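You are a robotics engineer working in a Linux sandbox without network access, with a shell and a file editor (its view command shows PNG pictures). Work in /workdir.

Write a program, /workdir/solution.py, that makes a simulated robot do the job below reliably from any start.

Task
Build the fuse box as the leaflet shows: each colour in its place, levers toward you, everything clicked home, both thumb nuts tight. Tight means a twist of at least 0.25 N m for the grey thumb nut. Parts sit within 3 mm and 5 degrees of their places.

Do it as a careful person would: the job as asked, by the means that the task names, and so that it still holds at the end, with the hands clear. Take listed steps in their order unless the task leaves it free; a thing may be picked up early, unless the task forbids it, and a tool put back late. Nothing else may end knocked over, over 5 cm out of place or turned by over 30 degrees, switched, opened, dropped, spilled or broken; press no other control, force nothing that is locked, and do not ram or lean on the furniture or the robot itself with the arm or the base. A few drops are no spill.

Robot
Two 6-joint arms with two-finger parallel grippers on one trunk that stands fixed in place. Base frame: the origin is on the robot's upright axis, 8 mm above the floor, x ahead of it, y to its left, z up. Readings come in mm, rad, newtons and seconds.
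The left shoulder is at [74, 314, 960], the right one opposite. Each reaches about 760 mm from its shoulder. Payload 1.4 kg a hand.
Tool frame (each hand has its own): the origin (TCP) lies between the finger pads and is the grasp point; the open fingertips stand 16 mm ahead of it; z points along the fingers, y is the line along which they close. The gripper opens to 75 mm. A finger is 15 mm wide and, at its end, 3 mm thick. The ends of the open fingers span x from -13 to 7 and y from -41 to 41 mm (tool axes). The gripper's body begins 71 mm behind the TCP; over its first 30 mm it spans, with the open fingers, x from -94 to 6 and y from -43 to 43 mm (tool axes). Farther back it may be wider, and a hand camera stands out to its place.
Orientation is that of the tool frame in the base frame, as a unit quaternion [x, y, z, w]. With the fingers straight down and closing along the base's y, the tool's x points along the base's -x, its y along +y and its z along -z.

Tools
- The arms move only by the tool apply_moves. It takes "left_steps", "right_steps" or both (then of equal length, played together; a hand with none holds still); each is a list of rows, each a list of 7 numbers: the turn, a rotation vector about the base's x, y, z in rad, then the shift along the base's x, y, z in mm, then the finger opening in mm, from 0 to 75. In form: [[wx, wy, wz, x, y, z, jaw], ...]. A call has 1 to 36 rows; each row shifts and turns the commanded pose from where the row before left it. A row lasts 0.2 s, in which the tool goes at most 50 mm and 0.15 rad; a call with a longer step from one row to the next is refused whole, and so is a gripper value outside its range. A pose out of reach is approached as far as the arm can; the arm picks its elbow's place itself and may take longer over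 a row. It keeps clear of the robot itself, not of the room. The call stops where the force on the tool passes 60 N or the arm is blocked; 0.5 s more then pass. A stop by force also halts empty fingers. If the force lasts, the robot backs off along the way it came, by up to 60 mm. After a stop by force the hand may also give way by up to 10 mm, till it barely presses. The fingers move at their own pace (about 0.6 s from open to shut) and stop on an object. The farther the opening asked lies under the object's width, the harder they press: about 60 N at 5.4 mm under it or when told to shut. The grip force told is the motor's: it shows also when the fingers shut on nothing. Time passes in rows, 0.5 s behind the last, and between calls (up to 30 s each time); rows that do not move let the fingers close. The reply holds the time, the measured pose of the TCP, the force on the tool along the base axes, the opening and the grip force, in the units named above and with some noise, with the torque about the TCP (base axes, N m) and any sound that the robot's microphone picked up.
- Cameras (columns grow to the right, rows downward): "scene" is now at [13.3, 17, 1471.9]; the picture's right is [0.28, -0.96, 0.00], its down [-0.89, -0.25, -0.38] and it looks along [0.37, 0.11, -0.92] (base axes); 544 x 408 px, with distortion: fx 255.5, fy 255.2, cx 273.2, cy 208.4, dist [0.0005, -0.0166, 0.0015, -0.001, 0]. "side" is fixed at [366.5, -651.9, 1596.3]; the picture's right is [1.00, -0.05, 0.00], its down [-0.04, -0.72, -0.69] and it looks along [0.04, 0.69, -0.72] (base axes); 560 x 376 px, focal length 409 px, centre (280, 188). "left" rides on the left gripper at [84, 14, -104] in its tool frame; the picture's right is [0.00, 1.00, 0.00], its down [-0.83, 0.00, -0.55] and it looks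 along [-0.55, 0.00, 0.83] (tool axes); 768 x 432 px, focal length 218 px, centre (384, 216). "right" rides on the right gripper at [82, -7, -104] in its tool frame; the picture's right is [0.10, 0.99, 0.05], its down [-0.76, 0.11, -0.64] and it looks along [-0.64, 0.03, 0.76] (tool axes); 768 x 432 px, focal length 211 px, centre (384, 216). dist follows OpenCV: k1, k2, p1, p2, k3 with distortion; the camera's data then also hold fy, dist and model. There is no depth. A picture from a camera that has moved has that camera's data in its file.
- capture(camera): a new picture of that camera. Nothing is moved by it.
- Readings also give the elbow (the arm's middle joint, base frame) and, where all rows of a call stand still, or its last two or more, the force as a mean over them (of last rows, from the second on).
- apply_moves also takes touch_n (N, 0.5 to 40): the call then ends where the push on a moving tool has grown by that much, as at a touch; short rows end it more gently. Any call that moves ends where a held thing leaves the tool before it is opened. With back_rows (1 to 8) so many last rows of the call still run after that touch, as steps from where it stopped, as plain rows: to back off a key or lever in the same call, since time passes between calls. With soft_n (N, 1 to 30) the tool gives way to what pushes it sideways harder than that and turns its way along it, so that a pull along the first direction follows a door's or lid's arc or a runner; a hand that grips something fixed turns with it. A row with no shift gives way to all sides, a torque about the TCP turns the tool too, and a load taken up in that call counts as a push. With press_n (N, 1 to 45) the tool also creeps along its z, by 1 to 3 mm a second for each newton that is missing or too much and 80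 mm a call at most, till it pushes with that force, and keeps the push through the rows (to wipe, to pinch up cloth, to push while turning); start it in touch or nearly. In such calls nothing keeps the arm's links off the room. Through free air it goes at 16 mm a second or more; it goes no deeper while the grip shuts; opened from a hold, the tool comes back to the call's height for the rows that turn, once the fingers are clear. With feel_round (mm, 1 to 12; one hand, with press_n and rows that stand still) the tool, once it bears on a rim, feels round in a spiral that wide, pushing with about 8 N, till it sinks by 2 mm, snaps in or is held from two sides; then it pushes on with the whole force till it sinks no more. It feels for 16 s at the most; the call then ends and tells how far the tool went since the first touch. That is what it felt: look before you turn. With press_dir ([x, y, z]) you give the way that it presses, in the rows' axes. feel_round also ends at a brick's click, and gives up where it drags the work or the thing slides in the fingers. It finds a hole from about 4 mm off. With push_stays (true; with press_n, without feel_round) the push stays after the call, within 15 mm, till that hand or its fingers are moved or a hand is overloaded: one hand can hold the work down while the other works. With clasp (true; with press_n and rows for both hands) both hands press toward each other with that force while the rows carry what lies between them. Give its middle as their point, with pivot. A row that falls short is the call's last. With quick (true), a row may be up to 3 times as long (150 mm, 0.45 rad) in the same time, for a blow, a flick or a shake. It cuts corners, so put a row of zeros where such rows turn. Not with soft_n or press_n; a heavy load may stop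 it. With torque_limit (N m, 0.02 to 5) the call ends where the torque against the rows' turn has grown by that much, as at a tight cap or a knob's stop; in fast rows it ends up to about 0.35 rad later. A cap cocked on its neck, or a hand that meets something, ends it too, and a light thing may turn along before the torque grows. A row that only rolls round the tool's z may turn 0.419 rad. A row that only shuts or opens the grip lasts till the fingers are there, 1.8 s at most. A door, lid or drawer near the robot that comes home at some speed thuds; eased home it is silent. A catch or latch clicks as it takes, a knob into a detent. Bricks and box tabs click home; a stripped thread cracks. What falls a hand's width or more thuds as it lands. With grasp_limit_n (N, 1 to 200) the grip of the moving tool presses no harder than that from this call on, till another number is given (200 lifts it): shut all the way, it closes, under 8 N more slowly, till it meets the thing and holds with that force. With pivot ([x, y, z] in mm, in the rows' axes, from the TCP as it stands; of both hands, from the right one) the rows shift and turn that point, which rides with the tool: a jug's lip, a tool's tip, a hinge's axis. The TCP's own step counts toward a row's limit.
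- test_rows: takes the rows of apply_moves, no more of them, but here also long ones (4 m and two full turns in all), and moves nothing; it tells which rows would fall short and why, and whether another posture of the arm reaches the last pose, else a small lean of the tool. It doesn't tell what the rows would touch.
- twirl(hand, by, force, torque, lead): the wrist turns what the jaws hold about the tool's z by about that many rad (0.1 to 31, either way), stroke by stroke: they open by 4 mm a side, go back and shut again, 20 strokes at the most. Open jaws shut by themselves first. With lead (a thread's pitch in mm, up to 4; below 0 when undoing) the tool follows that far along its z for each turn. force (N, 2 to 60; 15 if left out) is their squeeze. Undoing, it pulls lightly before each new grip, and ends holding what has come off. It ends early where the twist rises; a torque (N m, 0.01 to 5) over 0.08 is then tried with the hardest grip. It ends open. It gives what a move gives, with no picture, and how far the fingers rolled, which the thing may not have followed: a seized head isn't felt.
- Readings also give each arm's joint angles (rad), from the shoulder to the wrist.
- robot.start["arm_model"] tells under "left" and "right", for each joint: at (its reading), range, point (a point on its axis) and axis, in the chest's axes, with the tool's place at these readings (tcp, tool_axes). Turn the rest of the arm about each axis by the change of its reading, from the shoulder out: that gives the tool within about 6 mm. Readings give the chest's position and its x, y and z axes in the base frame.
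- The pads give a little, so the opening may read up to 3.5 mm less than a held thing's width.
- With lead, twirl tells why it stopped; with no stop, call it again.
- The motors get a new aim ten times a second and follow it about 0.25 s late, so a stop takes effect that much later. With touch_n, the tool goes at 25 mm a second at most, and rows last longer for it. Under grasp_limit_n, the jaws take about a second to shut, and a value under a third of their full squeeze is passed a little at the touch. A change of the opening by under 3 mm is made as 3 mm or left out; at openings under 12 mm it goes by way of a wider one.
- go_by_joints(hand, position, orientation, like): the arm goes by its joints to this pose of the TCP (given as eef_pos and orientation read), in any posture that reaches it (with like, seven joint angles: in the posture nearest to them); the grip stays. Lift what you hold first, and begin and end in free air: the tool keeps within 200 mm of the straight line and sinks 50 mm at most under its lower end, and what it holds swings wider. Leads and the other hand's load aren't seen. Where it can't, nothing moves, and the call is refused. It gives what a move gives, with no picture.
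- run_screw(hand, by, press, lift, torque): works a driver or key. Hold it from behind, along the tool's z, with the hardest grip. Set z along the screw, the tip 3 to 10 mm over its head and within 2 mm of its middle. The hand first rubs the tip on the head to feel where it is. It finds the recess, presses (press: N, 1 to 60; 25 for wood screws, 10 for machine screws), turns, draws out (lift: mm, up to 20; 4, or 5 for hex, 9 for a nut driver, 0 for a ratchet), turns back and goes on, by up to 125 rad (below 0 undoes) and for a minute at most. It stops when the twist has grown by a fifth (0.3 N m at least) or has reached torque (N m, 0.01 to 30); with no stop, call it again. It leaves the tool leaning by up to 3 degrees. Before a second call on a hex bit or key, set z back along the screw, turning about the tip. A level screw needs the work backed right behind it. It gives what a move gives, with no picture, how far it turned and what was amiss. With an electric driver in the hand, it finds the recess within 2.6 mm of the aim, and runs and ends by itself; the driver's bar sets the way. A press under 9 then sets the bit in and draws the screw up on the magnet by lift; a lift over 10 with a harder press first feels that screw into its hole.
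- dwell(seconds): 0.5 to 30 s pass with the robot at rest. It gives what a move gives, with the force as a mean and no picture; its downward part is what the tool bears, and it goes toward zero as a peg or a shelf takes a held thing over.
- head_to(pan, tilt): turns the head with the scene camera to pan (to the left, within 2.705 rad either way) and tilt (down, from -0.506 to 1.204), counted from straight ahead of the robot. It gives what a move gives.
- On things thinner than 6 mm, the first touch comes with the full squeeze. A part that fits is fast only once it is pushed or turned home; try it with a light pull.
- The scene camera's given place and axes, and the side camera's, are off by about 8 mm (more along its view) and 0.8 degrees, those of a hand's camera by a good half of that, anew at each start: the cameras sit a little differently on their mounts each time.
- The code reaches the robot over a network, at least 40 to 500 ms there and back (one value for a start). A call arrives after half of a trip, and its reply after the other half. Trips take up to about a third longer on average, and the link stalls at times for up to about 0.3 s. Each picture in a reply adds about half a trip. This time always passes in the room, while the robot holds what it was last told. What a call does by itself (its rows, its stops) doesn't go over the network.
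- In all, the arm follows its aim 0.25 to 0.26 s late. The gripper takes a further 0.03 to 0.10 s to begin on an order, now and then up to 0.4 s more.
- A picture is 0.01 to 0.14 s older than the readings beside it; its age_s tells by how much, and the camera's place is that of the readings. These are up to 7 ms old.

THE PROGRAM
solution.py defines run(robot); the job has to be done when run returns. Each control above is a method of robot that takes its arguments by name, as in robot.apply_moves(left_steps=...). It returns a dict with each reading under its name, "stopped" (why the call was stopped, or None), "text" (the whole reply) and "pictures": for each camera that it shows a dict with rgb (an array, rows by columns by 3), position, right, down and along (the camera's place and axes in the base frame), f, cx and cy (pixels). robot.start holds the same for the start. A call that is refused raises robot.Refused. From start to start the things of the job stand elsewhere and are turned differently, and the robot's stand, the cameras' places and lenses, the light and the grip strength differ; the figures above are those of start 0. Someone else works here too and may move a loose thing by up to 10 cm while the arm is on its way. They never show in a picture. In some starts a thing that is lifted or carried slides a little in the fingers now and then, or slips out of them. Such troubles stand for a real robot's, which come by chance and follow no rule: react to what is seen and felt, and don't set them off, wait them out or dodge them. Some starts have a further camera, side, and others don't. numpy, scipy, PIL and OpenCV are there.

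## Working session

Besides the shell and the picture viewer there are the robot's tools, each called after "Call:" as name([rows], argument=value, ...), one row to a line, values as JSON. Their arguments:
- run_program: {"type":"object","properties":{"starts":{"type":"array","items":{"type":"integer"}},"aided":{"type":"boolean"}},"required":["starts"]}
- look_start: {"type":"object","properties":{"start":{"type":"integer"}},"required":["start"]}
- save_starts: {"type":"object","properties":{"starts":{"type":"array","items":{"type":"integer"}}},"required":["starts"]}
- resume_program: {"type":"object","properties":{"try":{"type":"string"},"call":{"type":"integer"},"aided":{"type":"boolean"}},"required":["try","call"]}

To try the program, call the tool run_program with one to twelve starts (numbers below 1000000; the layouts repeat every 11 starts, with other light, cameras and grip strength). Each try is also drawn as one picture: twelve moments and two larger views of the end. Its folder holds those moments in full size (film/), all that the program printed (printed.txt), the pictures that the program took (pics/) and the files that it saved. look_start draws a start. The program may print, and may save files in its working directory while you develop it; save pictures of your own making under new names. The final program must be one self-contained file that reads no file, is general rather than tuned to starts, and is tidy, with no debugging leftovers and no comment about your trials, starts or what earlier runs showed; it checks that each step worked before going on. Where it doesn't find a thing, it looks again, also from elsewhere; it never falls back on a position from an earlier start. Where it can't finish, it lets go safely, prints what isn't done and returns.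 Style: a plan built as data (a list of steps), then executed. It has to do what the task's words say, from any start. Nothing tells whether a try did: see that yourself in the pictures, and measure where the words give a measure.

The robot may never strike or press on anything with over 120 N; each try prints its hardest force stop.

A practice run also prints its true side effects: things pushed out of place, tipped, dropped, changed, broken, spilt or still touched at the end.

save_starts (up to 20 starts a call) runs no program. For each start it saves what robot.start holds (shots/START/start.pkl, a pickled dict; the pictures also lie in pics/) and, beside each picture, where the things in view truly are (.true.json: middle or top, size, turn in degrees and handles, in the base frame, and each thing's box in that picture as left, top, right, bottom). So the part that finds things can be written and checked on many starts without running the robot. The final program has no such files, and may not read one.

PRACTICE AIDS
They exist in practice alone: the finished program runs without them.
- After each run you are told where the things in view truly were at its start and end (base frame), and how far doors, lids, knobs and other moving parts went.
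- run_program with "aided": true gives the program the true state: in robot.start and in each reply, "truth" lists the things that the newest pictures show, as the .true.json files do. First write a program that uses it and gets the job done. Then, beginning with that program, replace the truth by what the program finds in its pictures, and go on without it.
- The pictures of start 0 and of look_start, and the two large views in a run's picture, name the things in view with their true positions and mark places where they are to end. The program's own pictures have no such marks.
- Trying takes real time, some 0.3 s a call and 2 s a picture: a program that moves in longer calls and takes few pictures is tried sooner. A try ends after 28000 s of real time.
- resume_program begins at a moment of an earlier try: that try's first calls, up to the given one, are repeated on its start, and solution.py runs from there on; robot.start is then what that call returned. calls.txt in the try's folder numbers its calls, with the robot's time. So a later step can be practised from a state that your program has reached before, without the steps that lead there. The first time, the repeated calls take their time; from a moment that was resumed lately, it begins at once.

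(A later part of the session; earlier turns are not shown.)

```bash
cd /workdir && cat src/a_head.py src/b_geom.py src/c_models.py src/c2_kinds.py
```

```text
"""Builds the fuse box shown on the leaflet with a two-armed robot.

Every thing is known as a solid model.  Models are drawn as a camera would see them and fitted
to the edges in its pictures, which gives the things' poses and corrects the arms' own readings.
The job is a list of steps (PLAN).  For each step a route of grasps is searched that brings the
part from where it lies to its place; the route is carried out by sight and touch, and checked.

Lengths are in mm.  A pose is a 4 x 4 matrix in the robot's base frame.
"""
import itertools
from dataclasses import dataclass, field
from functools import cache, cached_property

import cv2
import numpy as np
from scipy.ndimage import gaussian_filter
from scipy.spatial.distance import cdist
from scipy.spatial.transform import Rotation


# --------------------------------------------------------------------------------------------
# Poses and solids
# --------------------------------------------------------------------------------------------

UP = np.array([0.0, 0.0, 1.0])
DEG = np.pi / 180


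def unit(v):
    return v / np.maximum(np.linalg.norm(v, axis=-1, keepdims=True), 1e-12)


def pose(R=None, p=(0, 0, 0)):
    T = np.eye(4)
    T[:3, 3] = p
    if R is not None:
        T[:3, :3] = R
    return T


def shift(x, y=None, z=None):
    return pose(p=x if y is None else (x, y, z))


def spin(vector):
    return cv2.Rodrigues(np.asarray(vector, float))[0]


def turn(axis, degrees):
    return pose(spin(np.eye(3)['xyz'.index(axis)] * degrees * DEG))


def twist(v):
    """The pose of a shift (first three numbers) and a rotation vector (last three)."""
    return pose(spin(v[3:6]), v[:3])


def rotvec(R):
    return Rotation.from_matrix(R[:3, :3]).as_rotvec()


def inv(T):
    return pose(T[:3, :3].T, -T[:3, :3].T @ T[:3, 3])


def apply(T, points):
    return np.asarray(points, float) @ T[:3, :3].T + T[:3, 3]


def nudge(T, v):
    """T shifted and turned about its own origin, along the axes that it is given in."""
    return pose(spin(v[3:6]) @ T[:3, :3], T[:3, 3] + v[:3])


def gap(A, B):
    """The nudge that takes A to B."""
    return np.r_[B[:3, 3] - A[:3, 3], rotvec(B[:3, :3] @ A[:3, :3].T)]


def apart(A, B):
    """Distance in mm and angle in degrees between two poses."""
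    v = gap(A, B)
    return np.linalg.norm(v[:3]), np.linalg.norm(v[3:]) / DEG


def screws(T):
    """Turns a small twist in T's own axes into a motion of all space: (shift of the origin, turn)."""
    R = T[:3, :3]
    return np.block([[R, np.cross(T[:3, 3], R.T).T], [0 * R, R]])


def span(a):
    """A range, given as a pair or as its half width."""
    return (-a, a) if np.isscalar(a) else (min(a), max(a))


def oblong(x, y, z):
    (x0, x1), (y0, y1) = span(x), span(y)
    return np.array([[x0, y0, z], [x1, y0, z], [x1, y1, z], [x0, y1, z]], float)


def block(x, y, z, paint):
    """A solid is a pair of like rings of corners, and a paint."""
    return oblong(x, y, span(z)[0]), oblong(x, y, span(z)[1]), paint


def decal(x, y, z, paint):
    return block(x, y, (z, z + 0.06), paint)


def drum(x, y, radius, z, paint, sides=16):
    a = np.arange(sides) * 2 * np.pi / sides
    radius *= 2 / (1 + np.cos(np.pi / sides))
    ring = np.c_[x + radius * np.cos(a), y + radius * np.sin(a), np.zeros(sides)]
    return ring + z[0] * UP, ring + z[1] * UP, paint


def moved(T, solids):
    return [(apply(T, a), apply(T, b), paint) for a, b, paint in solids]


class Shape:
    """A rigid union of convex solids, with its faces (outward planes) and edges."""

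    def __init__(self, solids, scale=1.0):
        self.solids = [(a * scale, b * scale, paint) for a, b, paint in solids]
        corners, planes, edges, paints = [], [], [], []
        self.first_corner, self.first_face = [0], [0]
        for low, high, paint in self.solids:
            n, c, f = len(low), self.first_corner[-1], self.first_face[-1]
            i, j = np.arange(n), (np.arange(n) + 1) % n
            cap = np.cross(low[1] - low[0], low[2] - low[1])
            normal = unit(np.vstack([np.cross(low[j] - low, high - low), cap, cap]))
            on = np.vstack([low, low[0], high[0]])
            middle = (low + high).mean(0) / 2
            normal *= np.sign(((on - middle) * normal).sum(1))[:, None]
            planes.append(np.c_[normal, -(normal * on).sum(1)])
            corners += [low, high]
            edges += [np.c_[c + i, c + j, f + i, np.full(n, f + n)],
                      np.c_[c + n + i, c + n + j, f + i, np.full(n, f + n + 1)],
                      np.c_[c + j, c + n + j, f + i, f + j]]
            paints += [PAINT[paint]] * (n + 2)
            self.first_corner.append(c + 2 * n)
            self.first_face.append(f + n + 2)
        self.corners, self.planes, self.edges = np.vstack(corners), np.vstack(planes), np.vstack(edges)
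        self.paints = np.array(paints)
        self.low, self.high = self.corners.min(0), self.corners.max(0)
        self.middle = (self.low + self.high) / 2
        self.radius = np.linalg.norm(self.high - self.middle)
        lows = np.minimum.reduceat(self.corners, self.first_corner[:-1])
        highs = np.maximum.reduceat(self.corners, self.first_corner[:-1])
        thick = (highs - lows).min(1) > 0.5
        self.boxes = ((lows + highs)[thick] / 2, (highs - lows)[thick] / 2)

    def depth(self, points):
        """How far points lie inside the shape (below zero: about how far outside)."""
        heights = points @ self.planes[:, :3].T + self.planes[:, 3]
        return -np.maximum.reduceat(heights, self.first_face[:-1], axis=-1).min(-1)

    @cached_property
    def dots(self):
        """Matt points on the outside, with normals and paints.  Rare paints get more than their share."""
        found = []
        for (low, high, _), first in zip(self.solids, self.first_face):
            n = len(low)
            faces = [np.array([low[i], low[(i + 1) % n], high[(i + 1) % n], high[i]]) for i in range(n)]
            for f, ring in enumerate(faces + [low, high], first):
                found += [(ring[[0, i, i + 1]], f) for i in range(1, len(ring) - 1)]
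        corners, face = map(np.array, zip(*found))
        area = np.linalg.norm(np.cross(corners[:, 1] - corners[:, 0], corners[:, 2] - corners[:, 0]), axis=1)
        odds = area / np.bincount(self.paints[face], area)[self.paints[face]] ** 0.7
        odds *= ~np.isin(self.paints[face], SHINY)
        chance = np.random.default_rng(0)
        pick = chance.choice(len(face), 600, p=odds / odds.sum())
        points = np.einsum('nk,nkc->nc', chance.dirichlet([1, 1, 1], 600), corners[pick])
        normals = self.planes[face[pick], :3]
        keep = np.flatnonzero(self.depth(points + 0.03 * normals) < 0)[:240]
        return points[keep], normals[keep], self.paints[face[pick]][keep]


# --------------------------------------------------------------------------------------------
# Models.  Each part is given as it stands in the finished box: x to the right, y away, z up.
# --------------------------------------------------------------------------------------------

PAINTS = dict(
    unknown=(130, 130, 130), white=(214, 214, 212), table=(104, 126, 107), wood=(182, 161, 131),
    oak=(125, 92, 66), mat=(58, 60, 64), steel=(172, 175, 183), grey=(162, 165, 171),
    slate=(122, 126, 132), ink=(75, 74, 72), black=(56, 57, 58), hand=(65, 64, 62),
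    brass=(185, 162, 90), copper=(165, 105, 70), brown=(114, 78, 63), red=(180, 76, 78),
    blue=(80, 112, 178), yellow=(210, 180, 72), green=(78, 132, 84), orange=(218, 130, 76),
    fir=(70, 122, 68))
PAINT = {name: number for number, name in enumerate(PAINTS)}
SHINY = [PAINT['brass'], PAINT['steel']]

ROW = ['red', 'blue', 'yellow', 'blue', 'red', 'yellow', 'blue', 'green', 'orange']
PITCH = 17.4
BOARD_X, BOARD_Y, BOARD_Z, TABLE_Z = 415.2, (-106, 202.2), -2.8, -11.1
STUD_X, STUD_Y, STUD_TOP = 108.3, 55.6, 78.3
EARTH_Y = -61.0


def table_model():
    outline = np.array([[-640, -360, 0], [565, -360, 0], [565, 85, 0], [190, 420, 0], [-640, 420, 0]], float)
    return [(outline - 30 * UP, outline + TABLE_Z * UP, 'table')]


def leaflet_model(half, paint):
    return moved(turn('x', -30), [block(half, (0, 2), (0, 1.414 * half), paint)])


def trunk_model():
    return [block((0, 180), 420, (800, 905), 'hand'), block((0, 130), 230, (800, 1500), 'hand')]


def board_model():
    holders = [block((k * 53.5, k * 68.2), (y + j * 1.9, y + j * 5.3), (BOARD_Z, 7.9), 'oak')
               for k in (-1, 1) for j in (-1, 1) for y in (133.5, 183.6)]
    return [block(BOARD_X, BOARD_Y, (TABLE_Z, BOARD_Z), 'wood'), block(139.9, 96.1, (BOARD_Z, -1.8), 'mat')] + holders


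def base_model():
    walls = (5, 22.3)
    solids = [block(123.79, 81.89, (-1.8, 5), 'white'), block(123.8, (-81.9, -78), walls, 'white'),
              block(29.4, (78, 81.9), walls, 'white'), block(96.4, 16.8, (10.4, 11.4), 'steel'),
              block(53.7, (EARTH_Y - 5.9, EARTH_Y + 5.9), (5, 17), 'grey')]
    for k in (-1, 1):
        solids += [block((k * 119.9, k * 123.8), 78, walls, 'white'),
                   block((k * 57.5, k * 123.8), (78, 81.9), walls, 'white'),
                   block((k * 96.4, k * 103.5), 18.7, (5, 25.7), 'grey'),
                   block((k * 53.7, k * 58), (EARTH_Y - 7.4, EARTH_Y + 7.4), (5, 25.6), 'grey'),
                   drum(k * STUD_X, STUD_Y, 6.7, (5, 62.3), 'white'),
                   drum(k * STUD_X, STUD_Y, 2.3, (62.3, STUD_TOP), 'brass', 8)]
        solids += [block((k * 38.9, k * 47.9), (EARTH_Y + j * 6.4, EARTH_Y + j * 8.8), (5, 21.8), 'grey')
                   for j in (-1, 1)]
        solids += [decal((x - 0.63, x + 0.63), (k * 24.8, k * 40.9), 7.2, 'ink') for x in np.arange(-3.5, 5) * PITCH]
    return solids + [decal((x - 7.5, x + 7.5), 2.7, 11.4, 'black') for x in np.arange(-3, 4) * 28.95]


def housing(half, colour, pocket):
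    """The body that all devices on the rail share; `pocket` is where the busbars' teeth go in."""
    solids = [block(half, 43.5, (5.2, 42.6), 'white'), block(half, 21.6, (42.6, 64), 'white'),
              decal(half, (3, 21.6), 64, colour), block(half, (21.6, 21.66), (56.4, 64), colour)]
    for k in (-1, 1):
        solids.append(block(half, (k * 17.3, k * 43.5), (0, 5.2), 'white'))
        if pocket is not None:
            solids.append(decal((pocket - 3.8, pocket + 3.8), (k * 37.6, k * 40.5), 42.6, 'black'))
    return solids


def breaker_model(colour, lever_top):
    return housing(8.35, colour, None if colour == 'orange' else 0) + [
        decal(6.3, (-16.3, -2), 64, 'black'), block(5.4, (-15, -9), (64, lever_top), colour)]


def switch_model():
    return housing(17, 'black', PITCH / 2) + [
        decal((-15, -2.4), (-16.3, -2), 64, 'black'), block((-14.1, -3.3), (-15, -9), (64, 71.3), 'black')]


def busbar_model(colour):
    teeth = [block((x - 2.7, x + 2.7), 0.65, (-8, 0), 'copper') for x in np.arange(-4, 5) * PITCH]
    return [block(77.9, 2.75, (0, 10.5), colour)] + teeth


def earth_model():
    return [block(53, 5.5, (0, 10.7), 'fir'), block(48.4, 3.9, (10.7, 15), 'brass')]


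def grommet_model():
    return [block(13.7, 2.9, (0, 16.1), 'black')] + [block(17.2, (k * 2.9, k * 5.6), (0, 16.2), 'black')
                                                     for k in (-1, 1)]


def strip_model():
    fields = [(-5.5, -3.5, 'ink')] + [(i - 3.5, i - 2.5, colour) for i, colour in enumerate(ROW)]
    return [block(95.7, 7.7, (0, 9.8), 'white')] + [
        decal((a * PITCH + 1.1, b * PITCH - 1.1), (1.3, 6.6), 9.8, colour) for a, b, colour in fields]


def nut_model():
    return [drum(0, 0, 13, (6.3, 17), 'slate'), drum(0, 0, 8, (0, 6.3), 'slate', 12),
            drum(0, 0, 2.6, (17, 17.06), 'black', 8)]


def cover_model():
    solids, top, rim = [], (40, 42.9), (42.9, 45.7)
    for k in (-1, 1):
        solids += [block(124, (k * 21.8, k * 81.9), top, 'white'), block((k * 95.7, k * 124), 21.8, top, 'white'),
                   block(124, (k * 79, k * 81.9), (0, 40), 'white'), block((k * 121, k * 124), 79, (0, 40), 'white'),
                   block((k * 109.2, k * 119.5), (-38.1, 12.7), (42.9, 57), 'grey'),
                   block(98.8, (-46.6 + k * 8, -46.6 + k * 10.8), rim, 'white'),
                   block((k * 96, k * 98.8), (-54.6, -38.6), rim, 'white'),
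                   drum(k * STUD_X, STUD_Y, 3.9, (42.9, 42.96), 'ink', 8)]
    return solids


def fingers_model(opening, levels):
    """The fingers between some of their cross sections, which are counted from the tip."""
    sections = [(14.8, (-5.9, 5.8), 0.1, 2.4), (1.8, (-17.5, 7.6), 0.15, 3.4), (-16, (-32.4, 7.6), 1, 7.2),
                (-40, (-51.5, 8.4), 1.9, 16.5), (-64, (-76, 8.4), 3, 25)]
    rings = {k: [oblong(x, (k * (opening / 2 + inner), k * (opening / 2 + outer)), z)
                 for z, x, inner, outer in sections] for k in (-1, 1)}
    return [(ring[i + 1], ring[i], 'hand') for ring in rings.values() for i in levels]


def palm_model(opening):
    return fingers_model(opening, [3]) + [block((-94, 8), 45, (-92, -62), 'hand'),
                                          drum(-44, 0, 29, (-195, -92), 'hand')]


@dataclass
class Patch:
    """A box on a part whose two sides along `axis` can be pinched."""
    axis: str
    x: object
    y: object
    z: object
    cost: float = 0.0
    slant: float = 0.0      # degrees by which the closing line may be off that axis at first


@dataclass
class Kind:
    solids: list
    count: int = 1
    paints: tuple = ()      # the colours that it is sought by
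    rests: tuple = ()       # the ways in which it can lie, upright first
    twins: tuple = ()       # the turns that leave it as it was
    patches: tuple = ()
    heft: float = 0.01      # cost for each mm that it is held off its middle
    lays: tuple = ()        # the ways in which it is safely laid down, if not all of them


UPRIGHT = (np.eye(4),)
HALF_TURN = UPRIGHT + (turn('z', 180),)
ROLLED = UPRIGHT + (turn('x', 90), turn('x', 180))


def device_kind(solids, count, paint, half):
    patches = [Patch('y', half, 21.6, (42.6, 64)), Patch('x', half, 21.6, (40, 64), 0.5),
               Patch('x', half, 43.5, (5, 42.6), 1)]
    patches += [Patch('z', half, (k * 21.6, k * 43.5), (0, 42.6), 1) for k in (-1, 1)]
    return Kind(solids, count, (paint,), UPRIGHT + (turn('y', 90), turn('y', -90)), UPRIGHT, patches, 0.02)


def busbar_kind(colour):
    teeth = np.arange(-4, 5) * PITCH
    patches = [Patch('y', 77.9, 2.75, (0, 10.5), 0, 20)]
    patches += [Patch('z', (x - 6, x + 6), 2.75, (-8, 10.5), 1, 10) for x in teeth[[0, 1, 7, 8]]]
    patches += [Patch('x', (x - 2.7, x + PITCH + 2.7), 2.75, (-9, 0), 4) for x in teeth[[0, 3, 7]]]
    return Kind(busbar_model(colour), 1, (colour,), ROLLED, HALF_TURN, patches, lays=(turn('x', 90), turn('x', -90)))


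KINDS = {
    'board': Kind(board_model()),
    'base': Kind(base_model()),
    'cover': Kind(cover_model(), 1, ('white',), UPRIGHT, UPRIGHT,
                  [Patch('x', (k * 109.2, k * 119.5), (-38.1, 12.7), (42.9, 57)) for k in (-1, 1)], 0.03),
    'strip': Kind(strip_model(), 1, ('red', 'yellow'), ROLLED[:2] + (turn('x', -90),), UPRIGHT,
                  [Patch('y', 95.7, 7.7, (0, 9.8)), Patch('y', 95.7, 7.7, (3, 9.8)), Patch('z', 95.7, 7.7, (0, 9.8))]),
    **{colour: device_kind(breaker_model(colour, top), ROW.count(colour), colour, 8.35)
       for colour, top in dict(blue=69.6, red=70.6, yellow=68.6, green=67.6, orange=66.7).items()},
    'blue busbar': busbar_kind('blue'),
    'brown busbar': busbar_kind('brown'),
    'earth bar': Kind(earth_model(), 1, ('fir',), ROLLED, HALF_TURN,
                      [Patch('y', 53, 5.5, (0, 10.7)), Patch('z', 48.4, 5.5, (0, 15))]),
    'grommet': Kind(grommet_model(), 2, ('black',), ROLLED[:2],
                    HALF_TURN + tuple(shift(0, 0, 16.2) @ turn(axis, 180) for axis in 'xy'),
                    [Patch(axis, 17.2, 5.6, (0, 16.2), cost) for axis, cost in dict(y=0, x=1.5, z=1).items()]),
    'switch': device_kind(switch_model(), 1, 'white', 17),
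    'nut': Kind(nut_model(), 2, ('slate',), ROLLED[::2], tuple(turn('z', a) for a in range(0, 360, 30)),
                [Patch('y', 7, 13, (6.3, 17))], 0.1),
}
```

```bash
cd /workdir && cat src/d_see.py src/e_arm.py src/f_find.py
```

```text
# --------------------------------------------------------------------------------------------
# Drawing models and fitting them to pictures
# --------------------------------------------------------------------------------------------

class View:
    """A picture without distortion and the pose of its camera (x right, y down, z ahead)."""

    def __init__(self, picture):
        rgb = np.asarray(picture['rgb'])
        self.f, self.centre = picture['f'], np.array([picture['cx'], picture['cy']])
        if picture.get('dist') is not None:
            cx, cy = self.centre - 0.5
            given = np.array([[self.f, 0, cx], [0, picture.get('fy', self.f), cy], [0, 0, 1]])
            plain = np.array([[self.f, 0, cx], [0, self.f, cy], [0, 0, 1]])
            rgb = cv2.undistort(rgb, given, np.asarray(picture['dist'], float), None, plain)
        self.rgb = rgb.astype(np.float32)
        self.palette = np.array(list(PAINTS.values()), np.float32)
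        self.size = np.array(rgb.shape[1::-1])
        axes = np.c_[picture['right'], picture['down'], picture['along']]
        self.told = pose(Rotation.from_matrix(axes).as_matrix(), picture['position'])
        self.pose = self.told

    def develop(self, gain, palette):
        self.rgb, self.palette = np.minimum(self.rgb * gain, 255 * gain.min()), palette

    def pixels(self, local):
        return local[..., :2] / np.maximum(local[..., 2:], 1e-3) * self.f + self.centre

    def project(self, points):
        return self.pixels(apply(inv(self.pose), points))

    def shows(self, point):
        local = apply(inv(self.pose), point)
        return local[2] > 30 and (abs(self.pixels(local) - self.centre) < self.size * 0.55).all()

    def on_level(self, pixels, z):
        """Where the rays through these pixels meet the level z."""
        flat = (np.asarray(pixels, float) - self.centre) / self.f
        ray = np.concatenate([flat, np.ones_like(flat[..., :1])], -1) @ self.pose[:3, :3].T
        return self.pose[:3, 3] + ray * (z - self.pose[2, 3]) / np.minimum(ray[..., 2:], -1e-3)

    def window(self, items, margin):
        """The part of the picture that holds the items, as two corners."""
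        local = np.vstack([apply(inv(self.pose) @ T, shape.corners) for shape, T in items])
        pixels = self.pixels(local)
        low = np.clip(np.floor(pixels.min(0) - margin), 0, self.size - 2)
        high = np.clip(np.ceil(pixels.max(0) + margin), low + 2, self.size)
        return low.astype(int), high.astype(int)


class Drawing:
    """Items (shape, pose) as a view would show them: the face seen in each pixel, and colours."""

    def __init__(self, view, items, window=None, fine=2):
        self.view, self.items, self.fine = view, items, fine
        self.low, high = window or (np.zeros(2, int), view.size)
        size = (high - self.low) * fine
        rays = [((self.low[k] + (np.arange(size[k]) + 0.5) / fine - view.centre[k]) / view.f)
                .astype(np.float32) for k in (0, 1)]
        nearness = np.zeros(size[::-1], np.int32)
        base = np.zeros(size[::-1], np.int32)
        self.first = [1]
        for shape, T in items:
            self._draw(shape, inv(view.pose) @ T, rays, nearness, base)
            self.first.append(self.first[-1] + len(shape.planes))
        self.face, self.nearness = base + (nearness & 31), nearness.view(np.float32)
        self.paint = np.concatenate([[0]] + [shape.paints for shape, _ in items])
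        self.rise = np.concatenate([[1]] + [shape.planes[:, :3] @ T[2, :3] for shape, T in items])
        self.rise[self.paint == PAINT['hand']] = 0
        colours = view.palette[self.paint] * (0.58 + np.where(self.rise > 0, 0.42, 0.15) * self.rise)[:, None]
        image = np.take(np.minimum(colours, 255).astype(np.uint8), self.face, axis=0)
        image = cv2.resize(image, tuple(high - self.low), interpolation=cv2.INTER_AREA)
        self.rgb = cv2.GaussianBlur(image.astype(np.float32), (0, 0), 0.6)

    def _draw(self, shape, M, rays, nearness, base):
        """Casts rays at each solid.  The low bits of an inverse depth hold the face's number."""
        local = apply(M, shape.corners)
        pixels = (self.view.pixels(local) - self.low) * self.fine
        starts, size = shape.first_corner[:-1], nearness.shape[::-1]
        lows = np.clip(np.minimum.reduceat(pixels, starts) - 1, 0, size).astype(int)
        highs = np.clip(np.maximum.reduceat(pixels, starts) + 1, 0, size).astype(int)
        normal = shape.planes[:, :3] @ M[:3, :3].T
        offset = shape.planes[:, 3] - normal @ M[:3, 3]
        slope = (-normal / np.where(abs(offset) < 1e-3, 1e-3, offset)[:, None]).astype(np.float32)
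        shown = (highs > lows).all(1) & (np.maximum.reduceat(local[:, 2], starts) > 5)
        for s in np.flatnonzero(shown):
            (u0, v0), (u1, v1), f0 = lows[s], highs[s], shape.first_face[s]
            across, down = rays[0][u0:u1], rays[1][v0:v1, None]
            enter, leave = None, np.float32(0)
            for f in range(f0, shape.first_face[s + 1]):
                level = slope[f, 0] * across + (slope[f, 1] * down + slope[f, 2])
                if offset[f] > 0:
                    level = level.view(np.int32) & ~31 | (f - f0)
                    enter = level if enter is None else np.minimum(enter, level, out=enter)
                else:
                    leave = np.maximum(level, leave, out=level)
            if enter is not None:
                hit = (enter.view(np.float32) > leave) & (enter > nearness[v0:v1, u0:u1])
                np.copyto(nearness[v0:v1, u0:u1], enter, where=hit)
                np.copyto(base[v0:v1, u0:u1], self.first[-1] + f0, where=hit)

    def face_at(self, pixels):
        at = np.clip((pixels - self.low) * self.fine, 0, np.array(self.face.shape[::-1]) - 1).astype(int)
        return self.face[at[..., 1], at[..., 0]]

    def mask(self, index):
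        face = self.face[::self.fine, ::self.fine]
        return (face >= self.first[index]) & (face < self.first[index + 1])


def sample(image, pixels):
    pixels = (pixels - 0.5).astype(np.float32)
    return cv2.remap(image, pixels[..., 0], pixels[..., 1], cv2.INTER_LINEAR, borderMode=cv2.BORDER_REPLICATE)


def slopes(image, pixels, normal, reach):
    """The change of brightness and hue along short lines that cross edges."""
    line = pixels[:, None] + np.arange(-reach - 0.5, reach + 1)[:, None] * normal[:, None]
    along = normal[:, None, ::-1] * [1, -1]
    profile = sum(sample(image, line + k * along) for k in (-1, 0, 1)) / 3
    return np.diff(np.log(profile + 25), axis=1) @ HUE_AXES


HUE_AXES = np.array([[0.58, 0.58, 0.58], [0.9, -0.9, 0], [0.5, 0.5, -1.0]], np.float32).T
TAPER = np.array([0.15, 0.55, 0.9, 1, 0.9, 0.55, 0.15], np.float32)


class Edges:
    """Points on an item's drawn edges, each with the three likeliest places of it in the picture."""

    def __init__(self, drawing, index, reach, spacing=3.0):
        self.view, self.reach = drawing.view, reach
        view = drawing.view
        shape, T = drawing.items[index]
        M = inv(view.pose) @ T
        local = apply(M, shape.corners)
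        facing = shape.planes @ inv(M)[:, 3] > 0
        edges = shape.edges[facing[shape.edges[:, 2:]].any(1)]
        a, b = local[edges[:, 0]], local[edges[:, 1]]
        length = np.linalg.norm(np.cross(b - a, unit(a + b)), axis=1) * view.f / np.maximum((a + b)[:, 2] / 2, 60)
        count = np.maximum(np.round(length / spacing), length > 1.2).astype(int)
        edges = np.repeat(edges, count, axis=0)
        share = (np.arange(len(edges)) - np.repeat(np.cumsum(count) - count, count) + 0.5) / np.repeat(count, count)
        a, b = local[edges[:, 0]], local[edges[:, 1]]
        at = a + share[:, None] * (b - a)
        pixels = view.pixels(at)
        normal = unit(view.pixels(at + 0.01 * unit(b - a)) - pixels)[:, ::-1] * [1, -1]
        sides = [drawing.face_at(pixels + k * 0.6 * normal) - drawing.first[index] for k in (-1, 1)]
        keep = (at[:, 2] > 15) & (pixels > 4).all(1) & (pixels < view.size - 4).all(1) & (sides[0] != sides[1])
        keep &= np.any([side == edges[:, k] for side in sides for k in (2, 3)], axis=0)
        keep = np.flatnonzero(keep)
        if len(keep):
            drawn = slopes(drawing.rgb, pixels[keep] - drawing.low, normal[keep], 4)
            strength = np.linalg.norm(drawn, axis=2)
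            clear = strength[:, 3:6].max(1) > np.maximum(0.05, 0.45 * strength[:, 2:7].max(1))
            keep, drawn = keep[clear], drawn[clear]
        self.ends, self.share = edges[keep, :2], share[keep, None]
        self.points = shape.corners[self.ends[:, 0]] * (1 - self.share) + shape.corners[self.ends[:, 1]] * self.share
        self.normal, self.pixels = normal[keep], pixels[keep]
        self.places = self.trust = np.zeros((0, 3))
        if len(keep):
            self._match(drawn, slopes(view.rgb, self.pixels, self.normal, reach + 4))

    def _match(self, drawn, seen):
        model = drawn[:, 1:-1]
        power = np.einsum('ntc,ntc,t->n', model, model, TAPER)[:, None]

        def likeness(profile):
            parts = np.lib.stride_tricks.sliding_window_view(profile, 7, axis=1)
            energy = np.einsum('ndct,ndct,t->nd', parts, parts, TAPER)
            return np.einsum('ndct,ntc->nd', parts, model * TAPER[:, None]), energy

        def summit(c):
            bend = np.minimum(c[:, :-2] - 2 * c[:, 1:-1] + c[:, 2:], -1e-6)
            return np.clip((c[:, :-2] - c[:, 2:]) / (2 * bend), -0.8, 0.8)

        c, energy = likeness(seen)
        inner = c[:, 1:-1]
        agree = np.clip(inner / np.sqrt(power * (energy[:, 1:-1] + 0.002)), 0, 1)
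        trust = agree ** 3 * np.clip(inner / power / 0.5, 0, 1) * np.clip(inner / np.sqrt(power) / 0.15, 0, 1)
        trust *= (inner >= c[:, :-2]) & (inner > c[:, 2:])
        places = np.arange(inner.shape[1]) - inner.shape[1] // 2 + summit(c) - summit(likeness(drawn)[0])
        best = np.argsort(-trust, axis=1)[:, :3]
        self.trust = np.take_along_axis(trust, best, 1)
        self.places = np.take_along_axis(places, best, 1) + (self.pixels * self.normal).sum(1)[:, None]

    def misses(self, T, slack):
        """For a pose of the item: each point's miss, its weight, and its gradient by a twist of the item."""
        M = inv(self.view.pose) @ T
        local = apply(M, self.points)
        depth = np.maximum(local[:, 2:], 5)
        off = self.places - (self.view.pixels(local) * self.normal).sum(1)[:, None]
        odds = self.trust * np.exp(-0.5 * (off / slack) ** 2)
        total = odds.sum(1)
        miss = (odds * off).sum(1) / (total + 1e-9)
        weight = (odds * self.trust).sum(1) / (total + 0.1)
        slope = np.c_[self.normal, -(self.normal * local[:, :2] / depth).sum(1)] * self.view.f / depth @ M[:3, :3]
        return miss, weight, np.c_[slope, np.cross(self.points, slope)]


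EDGE_NOISE = 1.2    # px; wide, because neighbouring points of an edge err together


def adjust(edge_sets, poses, expected, covariance):
    """Twists the poses so that the edges (a list for each pose) fall on their places.

    The twists are a priori as expected, within the covariance.  Returns them, the information
    that the pictures hold on them, and for each pose the share of its edges that were found.
    """
    x, prior = np.zeros(6 * len(poses)), np.linalg.inv(covariance)
    for stage in (1, 0.85, 0.7, 0.55, 0.4, 0.2, 0, 0):
        information, pull, support = np.zeros_like(prior), np.zeros_like(x), np.zeros(len(poses))
        for i, (sets, T) in enumerate(zip(edge_sets, poses)):
            own = slice(6 * i, 6 * i + 6)
            for edges in sets:
                miss, weight, slope = edges.misses(T @ twist(x[own]), 0.7 * (0.85 * edges.reach) ** stage)
                information[own, own] += slope.T @ (slope * weight[:, None]) / EDGE_NOISE ** 2
                pull[own] += slope.T @ (weight * miss) / EDGE_NOISE ** 2
                support[i] += weight.sum() / (sum(len(e.points) for e in sets) + 5)
        x = x + np.linalg.solve(information + prior, pull - prior @ (x - expected))
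    return x, information, support

# --------------------------------------------------------------------------------------------
# The arms' geometry
# --------------------------------------------------------------------------------------------

SIDES = ('left', 'right')
ROOT = {'left': np.array([60, 300, 959.9]), 'right': np.array([60, -300, 959.9])}
UPPER, FORE, BEND, LINK = 264.0, np.hypot(60, 245), np.arctan2(60, 245), 74.0
WRIST = np.array([-44.0, 0.0, -166.3])      # the wrist's centre in the tool frame
LOWEST = np.array([-2.58, -1.535, 0.035, -1.535, 0.035, -2.059])
HIGHEST = np.array([2.58, 2.059, 3.054, 1.535, 3.106, 2.059])
STRETCHED = np.array([0, 1.0, 1.2, 0.6, 1.57, 0])     # a usual posture at work


def dot(a, b):
    return (a * b).sum(-1)


def joints(side, T, bends=0):
    """The joint angles for tool poses, and how far (about mm) these lie within the arm's reach."""
    x, z = T[..., :3, 0], T[..., :3, 2]
    wrist = T[..., :3, 3] + T[..., :3, :3] @ WRIST - ROOT[side]
    out = unit(wrist * [1, 1, 0])
    lean = np.arctan2(dot(z, out), z[..., 2]) % (2 * np.pi)
    r, h = dot(wrist, out) - 20 - LINK * np.sin(lean), wrist[..., 2] - LINK * np.cos(lean)
    elbow = np.arccos(np.clip((r * r + h * h - UPPER ** 2 - FORE ** 2) / (2 * UPPER * FORE), -1, 1))
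    shoulder = np.arctan2(r, h) - np.arctan2(FORE * np.sin(elbow), UPPER + FORE * np.cos(elbow))
    hinge = np.cos(lean)[..., None] * out - np.sin(lean)[..., None] * UP
    q = np.stack([np.arctan2(out[..., 1], out[..., 0]), shoulder, elbow + BEND, lean - shoulder - elbow - BEND,
                  np.arccos(np.clip(dot(z, np.cross(UP, out)), -1, 1)),
                  np.arctan2(dot(np.cross(hinge, x), z), dot(hinge, x))], -1) - bends
    return q, np.minimum(UPPER + FORE - np.hypot(r, h), 150 * np.minimum(q - LOWEST, HIGHEST - q).min(-1))


def linkage(side, q):
    """For joint angles: the tool's pose, and a point on each joint's axis and that axis."""
    q = np.moveaxis(np.asarray(q, float), -1, 0)[..., None]
    out = np.concatenate([np.cos(q[0]), np.sin(q[0]), 0 * q[0]], -1)
    across = np.cross(UP, out)

    def toward(angle):
        return np.sin(angle) * out + np.cos(angle) * UP

    lean = q[1] + q[2] + q[3]
    shoulder = ROOT[side] + 20 * out
    elbow = shoulder + UPPER * toward(q[1])
    fore = elbow + FORE * toward(q[1] + q[2] - BEND)
    wrist = fore + LINK * toward(lean)
    hinge = toward(lean + np.pi / 2)
    z = np.sin(q[4]) * toward(lean) + np.cos(q[4]) * across
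    x = np.cos(q[5]) * hinge + np.sin(q[5]) * np.cross(z, hinge)
    T = np.zeros(out.shape[:-1] + (4, 4))
    T[..., :3, :3], T[..., 3, 3] = np.stack([x, np.cross(z, x), z], -1), 1
    T[..., :3, 3] = wrist - T[..., :3, :3] @ WRIST
    points = np.stack([ROOT[side] + 0 * out, shoulder, elbow, fore, wrist, wrist], -2)
    return T, points, np.stack([UP + 0 * out, across, across, across, hinge, z], -2)


def torques(side, q):
    """About the torque of the arm's own weight on each joint, in N m."""
    T, points, axes = linkage(side, q)
    masses = [(1.2, 1, points[1:3].mean(0)), (0.9, 2, points[2:4].mean(0)), (0.5, 3, points[3:5].mean(0)),
              (0.75, 5, apply(T, [-40, 0, -105]))]
    return sum(dot(axes, np.cross(centre - points, -UP)) * kg * 0.00981 * (np.arange(6) <= last)
               for kg, last, centre in masses)


# --------------------------------------------------------------------------------------------
# Finding things by their colours
# --------------------------------------------------------------------------------------------

BINS = (24, 56, 56)     # brightness and two hues
GROUND = ('wood', 'table', 'mat')


def colour_codes(rgb):
    light, *hues = np.moveaxis(np.log(rgb + 25) @ HUE_AXES, -1, 0)
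    stretch = 27 / np.sqrt(np.hypot(*hues) + 0.12)
    places = [(light - 5.8) * 6] + [hue * stretch + 28 for hue in hues]
    return np.ravel_multi_index([place.astype(np.int32) for place in places], BINS, mode='clip')


@cache
def colour_odds(name, rgb):
    """Log odds of each colour code for a paint on faces that look sideways, and on faces that look up."""
    chance, tables, ground = np.random.default_rng(0), [], name in GROUND
    doubt, shadow = (0.1, 0.65) if ground else (0.25, 0.3)
    for level, wander, bounce, gloss in ((0.56, 0.33, 0.085 if name == 'white' else 0.14, 0.02), (1, 0.17, 0.02, 0.08)):
        a, b, c, d, e = chance.normal(size=(5, 20000, 1))
        colour = np.mean(rgb) + (rgb - np.mean(rgb)) * np.exp(doubt * a)
        colour += chance.normal(size=colour.shape) * 0.2 * doubt * np.ptp(rgb)
        warmth = (bounce * abs(c) + 0.02 * np.roll(c, 1) - 0.01) * [0.8, 0, -1]
        colour *= level * np.exp(wander * b - shadow * np.maximum(e - 0.3, 0) + warmth)
        colour += (230 - colour) * gloss * np.maximum(d, 0) ** 2 * (not ground)
        if name == 'fir':       # it shows in thin lines only, which blend with what is around
            colour = colour * np.exp(0.3 * d) * 0.75 / level
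            colour += (PAINTS['wood'] - colour) * np.clip(0.25 * np.roll(d, 1), 0, 0.45)
        codes = colour_codes(np.clip(colour + chance.normal(size=colour.shape) * 2, 0, 255))
        density = gaussian_filter(np.bincount(codes, minlength=np.prod(BINS)).reshape(BINS).astype(float), 0.7)
        tables.append(np.log(60 * density / density.max() + 1).ravel())
    return np.array(tables, np.float32)


def learn_colours(views, items):
    """From known items: gains that make a camera's white white, and the paints as it then shows them."""
    seen = {name: [] for name in ('white',) + GROUND}
    for view in views:
        drawing = Drawing(view, items + view.own, fine=1)
        paint = (drawing.paint * (drawing.rise > 0.9))[drawing.face]
        for name, found in seen.items():
            found.append(view.rgb[cv2.erode((paint == PAINT[name]).astype(np.uint8), np.ones((3, 3))) > 0][::7])
    palette = np.array(list(PAINTS.values()), np.float32)
    white = np.vstack(seen.pop('white'))
    cast = np.median(unit(white[white.max(1) <= max(250, np.percentile(white.max(1), 10))]), axis=0)
    gain = palette[PAINT['white']] / cast / np.percentile(np.linalg.norm(white, axis=1), 60)
    for name, found in seen.items():
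        found = np.vstack(found) * gain
        hues = (np.log(found + 25) @ HUE_AXES)[:, 1:]
        commonest = np.median(hues, axis=0)
        for _ in range(6):
            near = np.linalg.norm(hues - commonest, axis=1)
            near = near <= np.percentile(near, 35)
            commonest = hues[near].mean(0)
        palette[PAINT[name]] = np.percentile(found[near], 60, axis=0)
    return gain.astype(np.float32), palette


class Search:
    """Looks in several views for what the known items leave unexplained."""

    def __init__(self, views, world):
        self.views, self.ground, self.chance = views, world.ground, world.chance
        self.level = world.board.pose[2, 3]
        self.codes = [colour_codes(view.rgb) for view in views]
        self.odds = [np.array([colour_odds(name, tuple(rgb)) for name, rgb in zip(PAINTS, view.palette)])
                     for view in views]
        self.explain(world.items())

    def explain(self, items):
        self.items, self.known, self.nearness = items, [], []
        for view, code, odds in zip(self.views, self.codes, self.odds):
            drawing = Drawing(view, items + view.own, fine=1)
            paint = drawing.paint[drawing.face]
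            known = odds[paint, (drawing.rise > 0.7).astype(int)[drawing.face], code]
            known = np.where(paint > 0, known, odds[1:].max((0, 1))[code] - 0.5)
            self.known.append(np.maximum(known, 0.7))
            self.nearness.append(drawing.nearness)

    def score(self, shape, poses, count=240):
        """From -1 to 1: how much better the pictures are explained with the shape at each pose."""
        points, normals, paints = (a[:count] for a in shape.dots)
        points, normals = np.c_[points, np.ones(len(points))].T.astype(np.float32), normals.T.astype(np.float32)
        looks = (2 * paints + (poses[:, 2, :3] @ normals > 0.7)) * np.prod(BINS)
        total, weight = np.zeros(len(poses)), np.full(len(poses), 0.1 * len(paints))
        for view, code, odds, known, nearness in zip(self.views, self.codes, self.odds, self.known, self.nearness):
            M = (inv(view.pose) @ poses)[:, :3].astype(np.float32)
            middle = view.pixels(M[:, :, 3])
            some = np.flatnonzero((M[:, 2, 3] > 40) & (abs(middle - view.centre) < view.size * 0.6).all(1))
            local, facing = M[some] @ points, M[some, :, :3] @ normals
            near = 1 / np.maximum(local[:, 2], 10)
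            u, v = ((local[:, k] * near * view.f + view.centre[k]).astype(np.int32) for k in (0, 1))
            inside = (u >= 0) & (u < view.size[0]) & (v >= 0) & (v < view.size[1])
            at = (v * view.size[0] + u) * inside
            share = np.maximum(-(local * facing).sum(1), 0) / (local ** 2).sum(1) * view.f
            share *= inside & (nearness.take(at) * (local[:, 2] - 6) < 1)
            gain = np.clip((odds.take(looks[some] + code.take(at)) - known.take(at)) / 2.5, -1, 1)
            total[some] += (share * gain).sum(1)
            weight[some] += share.sum(1)
        return total / weight

    def in_the_open(self, shape, poses):
        centres = poses[:, :3] @ [*shape.middle, 1]
        return np.all([(abs(apply(inv(T), centres) - other.middle) > other.high - other.middle - 2).any(1)
                       for other, T in self.items if other.radius < 200], axis=0)

    def merit(self, shape, rests, poses, count=240):
        """The score, less something for poses that lean, float or sink."""
        corners = poses[:, :3, :3] @ shape.corners[::3].T + poses[:, :3, 3:]
        level = self.ground(corners.transpose(0, 2, 1).reshape(-1, 3))[0].reshape(corners[:, 2].shape)
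        height = (corners[:, 2] - level).min(1)
        lean = 1 - (poses[:, 2, :3] @ np.array(rests)[:, 2, :3].T).max(1)
        return self.score(shape, poses, count) - np.minimum(5 * lean, 0.1) - np.minimum((height - 1) ** 2 / 250, 0.6)

    def guesses(self, shape, rests, paint, count):
        """Resting poses that put a point of this paint on an unexplained pixel of its colour."""
        poses = [np.zeros((0, 4, 4))]
        points, normals, paints = shape.dots
        pairs = np.argwhere((np.array(rests)[:, 2, :3] @ normals.T > 0.5) & (paints == PAINT[paint]))
        for view, code, odds, known in zip(self.views, self.codes, self.odds, self.known):
            own = odds[PAINT[paint], 1] if paint == 'white' else odds[PAINT[paint]].max(0)
            likely = (own > odds[1:].max((0, 1)) - 2)[code] & (own[code] > known + 1.5)
            pixels = np.argwhere(likely)[:, ::-1] + 0.5
            spots = view.on_level(pixels, self.level + 20)
            pixels = pixels[self.ground(spots)[1] & (np.linalg.norm(spots - view.pose[:3, 3], axis=1) < 900)]
            if len(pixels) < 3 or not len(pairs):
                continue
            n = min(count // len(self.views), 20 * len(pixels))
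            pixels = pixels[self.chance.integers(len(pixels), size=n)]
            rest, point = pairs[self.chance.integers(len(pairs), size=n)].T
            T = np.array(rests)[rest]
            T[:, :3, :3] = Rotation.from_rotvec(self.chance.uniform(0, 2 * np.pi, (n, 1)) * UP).as_matrix() @ T[:, :3, :3]
            arm = np.einsum('nij,nj->ni', T[:, :3, :3], points[point])
            rise = arm[:, 2:] - (T[:, 2, :3] @ shape.corners.T).min(1, keepdims=True)
            level = self.ground(view.on_level(pixels, self.level + rise))[0]
            T[:, :3, 3] = view.on_level(pixels, level[:, None] + rise) - arm
            poses.append(T[self.ground(T[:, :3, 3])[1]])
        return np.concatenate(poses)

    def improve(self, shape, rests, T):
        """Climbs from a pose to the best one nearby."""
        middle = shift(shape.middle)
        for size in (1.0, 0.8, 0.6, 0.45, 0.3, 0.2):
            steps = self.chance.normal(size=(160, 6)) * self.freedom(shape) * size
            steps[0] = 0
            poses = np.tile(T @ middle, (len(steps), 1, 1))
            poses[:, :3, :3] = Rotation.from_rotvec(steps[:, 3:]).as_matrix() @ poses[:, :3, :3]
            poses[:, :3, 3] += steps[:, :3]
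            best = np.argsort(-self.merit(shape, rests, poses @ inv(middle), 140))[:5]
            T = nudge(T @ middle, steps[best].mean(0)) @ inv(middle)
        return T

    @staticmethod
    def freedom(shape):
        """How far a roughly known pose may be off."""
        return np.r_[5, 5, 2, np.array([2, 2, 7]) / max(shape.radius, 20)]

    def settle(self, shape, T, reaches=(5, 3, 2)):
        """Fits a pose to the edges in the nearest views.  Gives it with the share of edges that were found."""
        centre = apply(T, shape.middle)
        views = sorted((v for v in self.views if v.shows(centre)), key=lambda v: np.linalg.norm(v.pose[:3, 3] - centre))
        for reach in reaches:
            sets = [Edges(Drawing(view, [(shape, T)] + self.items + view.own, view.window([(shape, T)], 8)), 0, reach)
                    for view in views[:7]]
            A = screws(inv(T) @ shift(centre)) * self.freedom(shape) * max(0.7, reach / 6)
            x, _, support = adjust([[edges for edges in sets if len(edges.points)]], [T], np.zeros(6), A @ A.T)
            T = T @ twist(x)
        return T, support[0]

    def best(self, shape, rests, paints, count=8):
        """The best pose for a shape, after its merit by colours and by edges."""
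        poses = np.concatenate([self.guesses(shape, rests, paint, 6000) for paint in paints])
        poses = poses[self.in_the_open(shape, poses)]
        poses = poses[np.argsort(-self.score(shape, poses, 50))[:500]]
        poses = poses[np.argsort(-self.score(shape, poses))]
        found, tried = [], np.zeros(len(poses))
        while len(poses) and len(found) < 2 * count:
            found.append(self.improve(shape, rests, poses[0]))
            away = np.linalg.norm((poses - poses[0])[:, :3] @ [*shape.middle, 1], axis=1)
            alike = (poses[:, :3, :3] * poses[0, :3, :3]).sum((1, 2)) > 2.5
            tried += away < 50
            keep = ((away > 0.4 * shape.radius) | ~alike) & (tried < 5)
            poses, tried = poses[keep], tried[keep]
        found = np.reshape(found, (-1, 4, 4))
        scores = self.merit(shape, rests, found) * self.in_the_open(shape, found)
        best = [self.settle(shape, found[i]) for i in np.argsort(-scores)[:count] if scores[i] > 0]
        best = [(self.merit(shape, rests, T[None])[0] + 2 * support, T) for T, support in best if support > 0.13]
        return max(best, key=lambda pair: pair[0], default=(0, None))


def from_above(view, image, z, x, y):
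    """The image laid onto the level z, in steps of 3 mm."""
    X, Y = np.meshgrid(np.arange(*x, 3.0), np.arange(*y, 3.0), indexing='ij')
    return np.log(sample(image, view.project(np.dstack([X, Y, np.full(X.shape, z)]))) + 25)


def find_base(view, shapes, guess, distance, turns):
    """The base's rough pose near a guess, by comparing top views.  Gives the likeness and the pose."""
    x, y, z = guess[:3, 3].round() + 8 * UP
    seen = from_above(view, view.rgb, z, (x - 120 - distance, x + 120 + distance),
                      (y - 150 - distance, y + 150 + distance))
    found = []
    for angle in turns:
        T = guess @ turn('z', angle)
        drawn = Drawing(view, [(shape, T) for shape in shapes], fine=1).rgb
        model = from_above(view, drawn, z, (x - 120, x + 120), (y - 150, y + 150))
        _, likeness, _, (j, i) = cv2.minMaxLoc(cv2.matchTemplate(seen, model, cv2.TM_CCOEFF_NORMED))
        found.append((likeness, shift(3 * i - distance, 3 * j - distance, 0) @ T))
    return max(found, key=lambda pair: pair[0])
```

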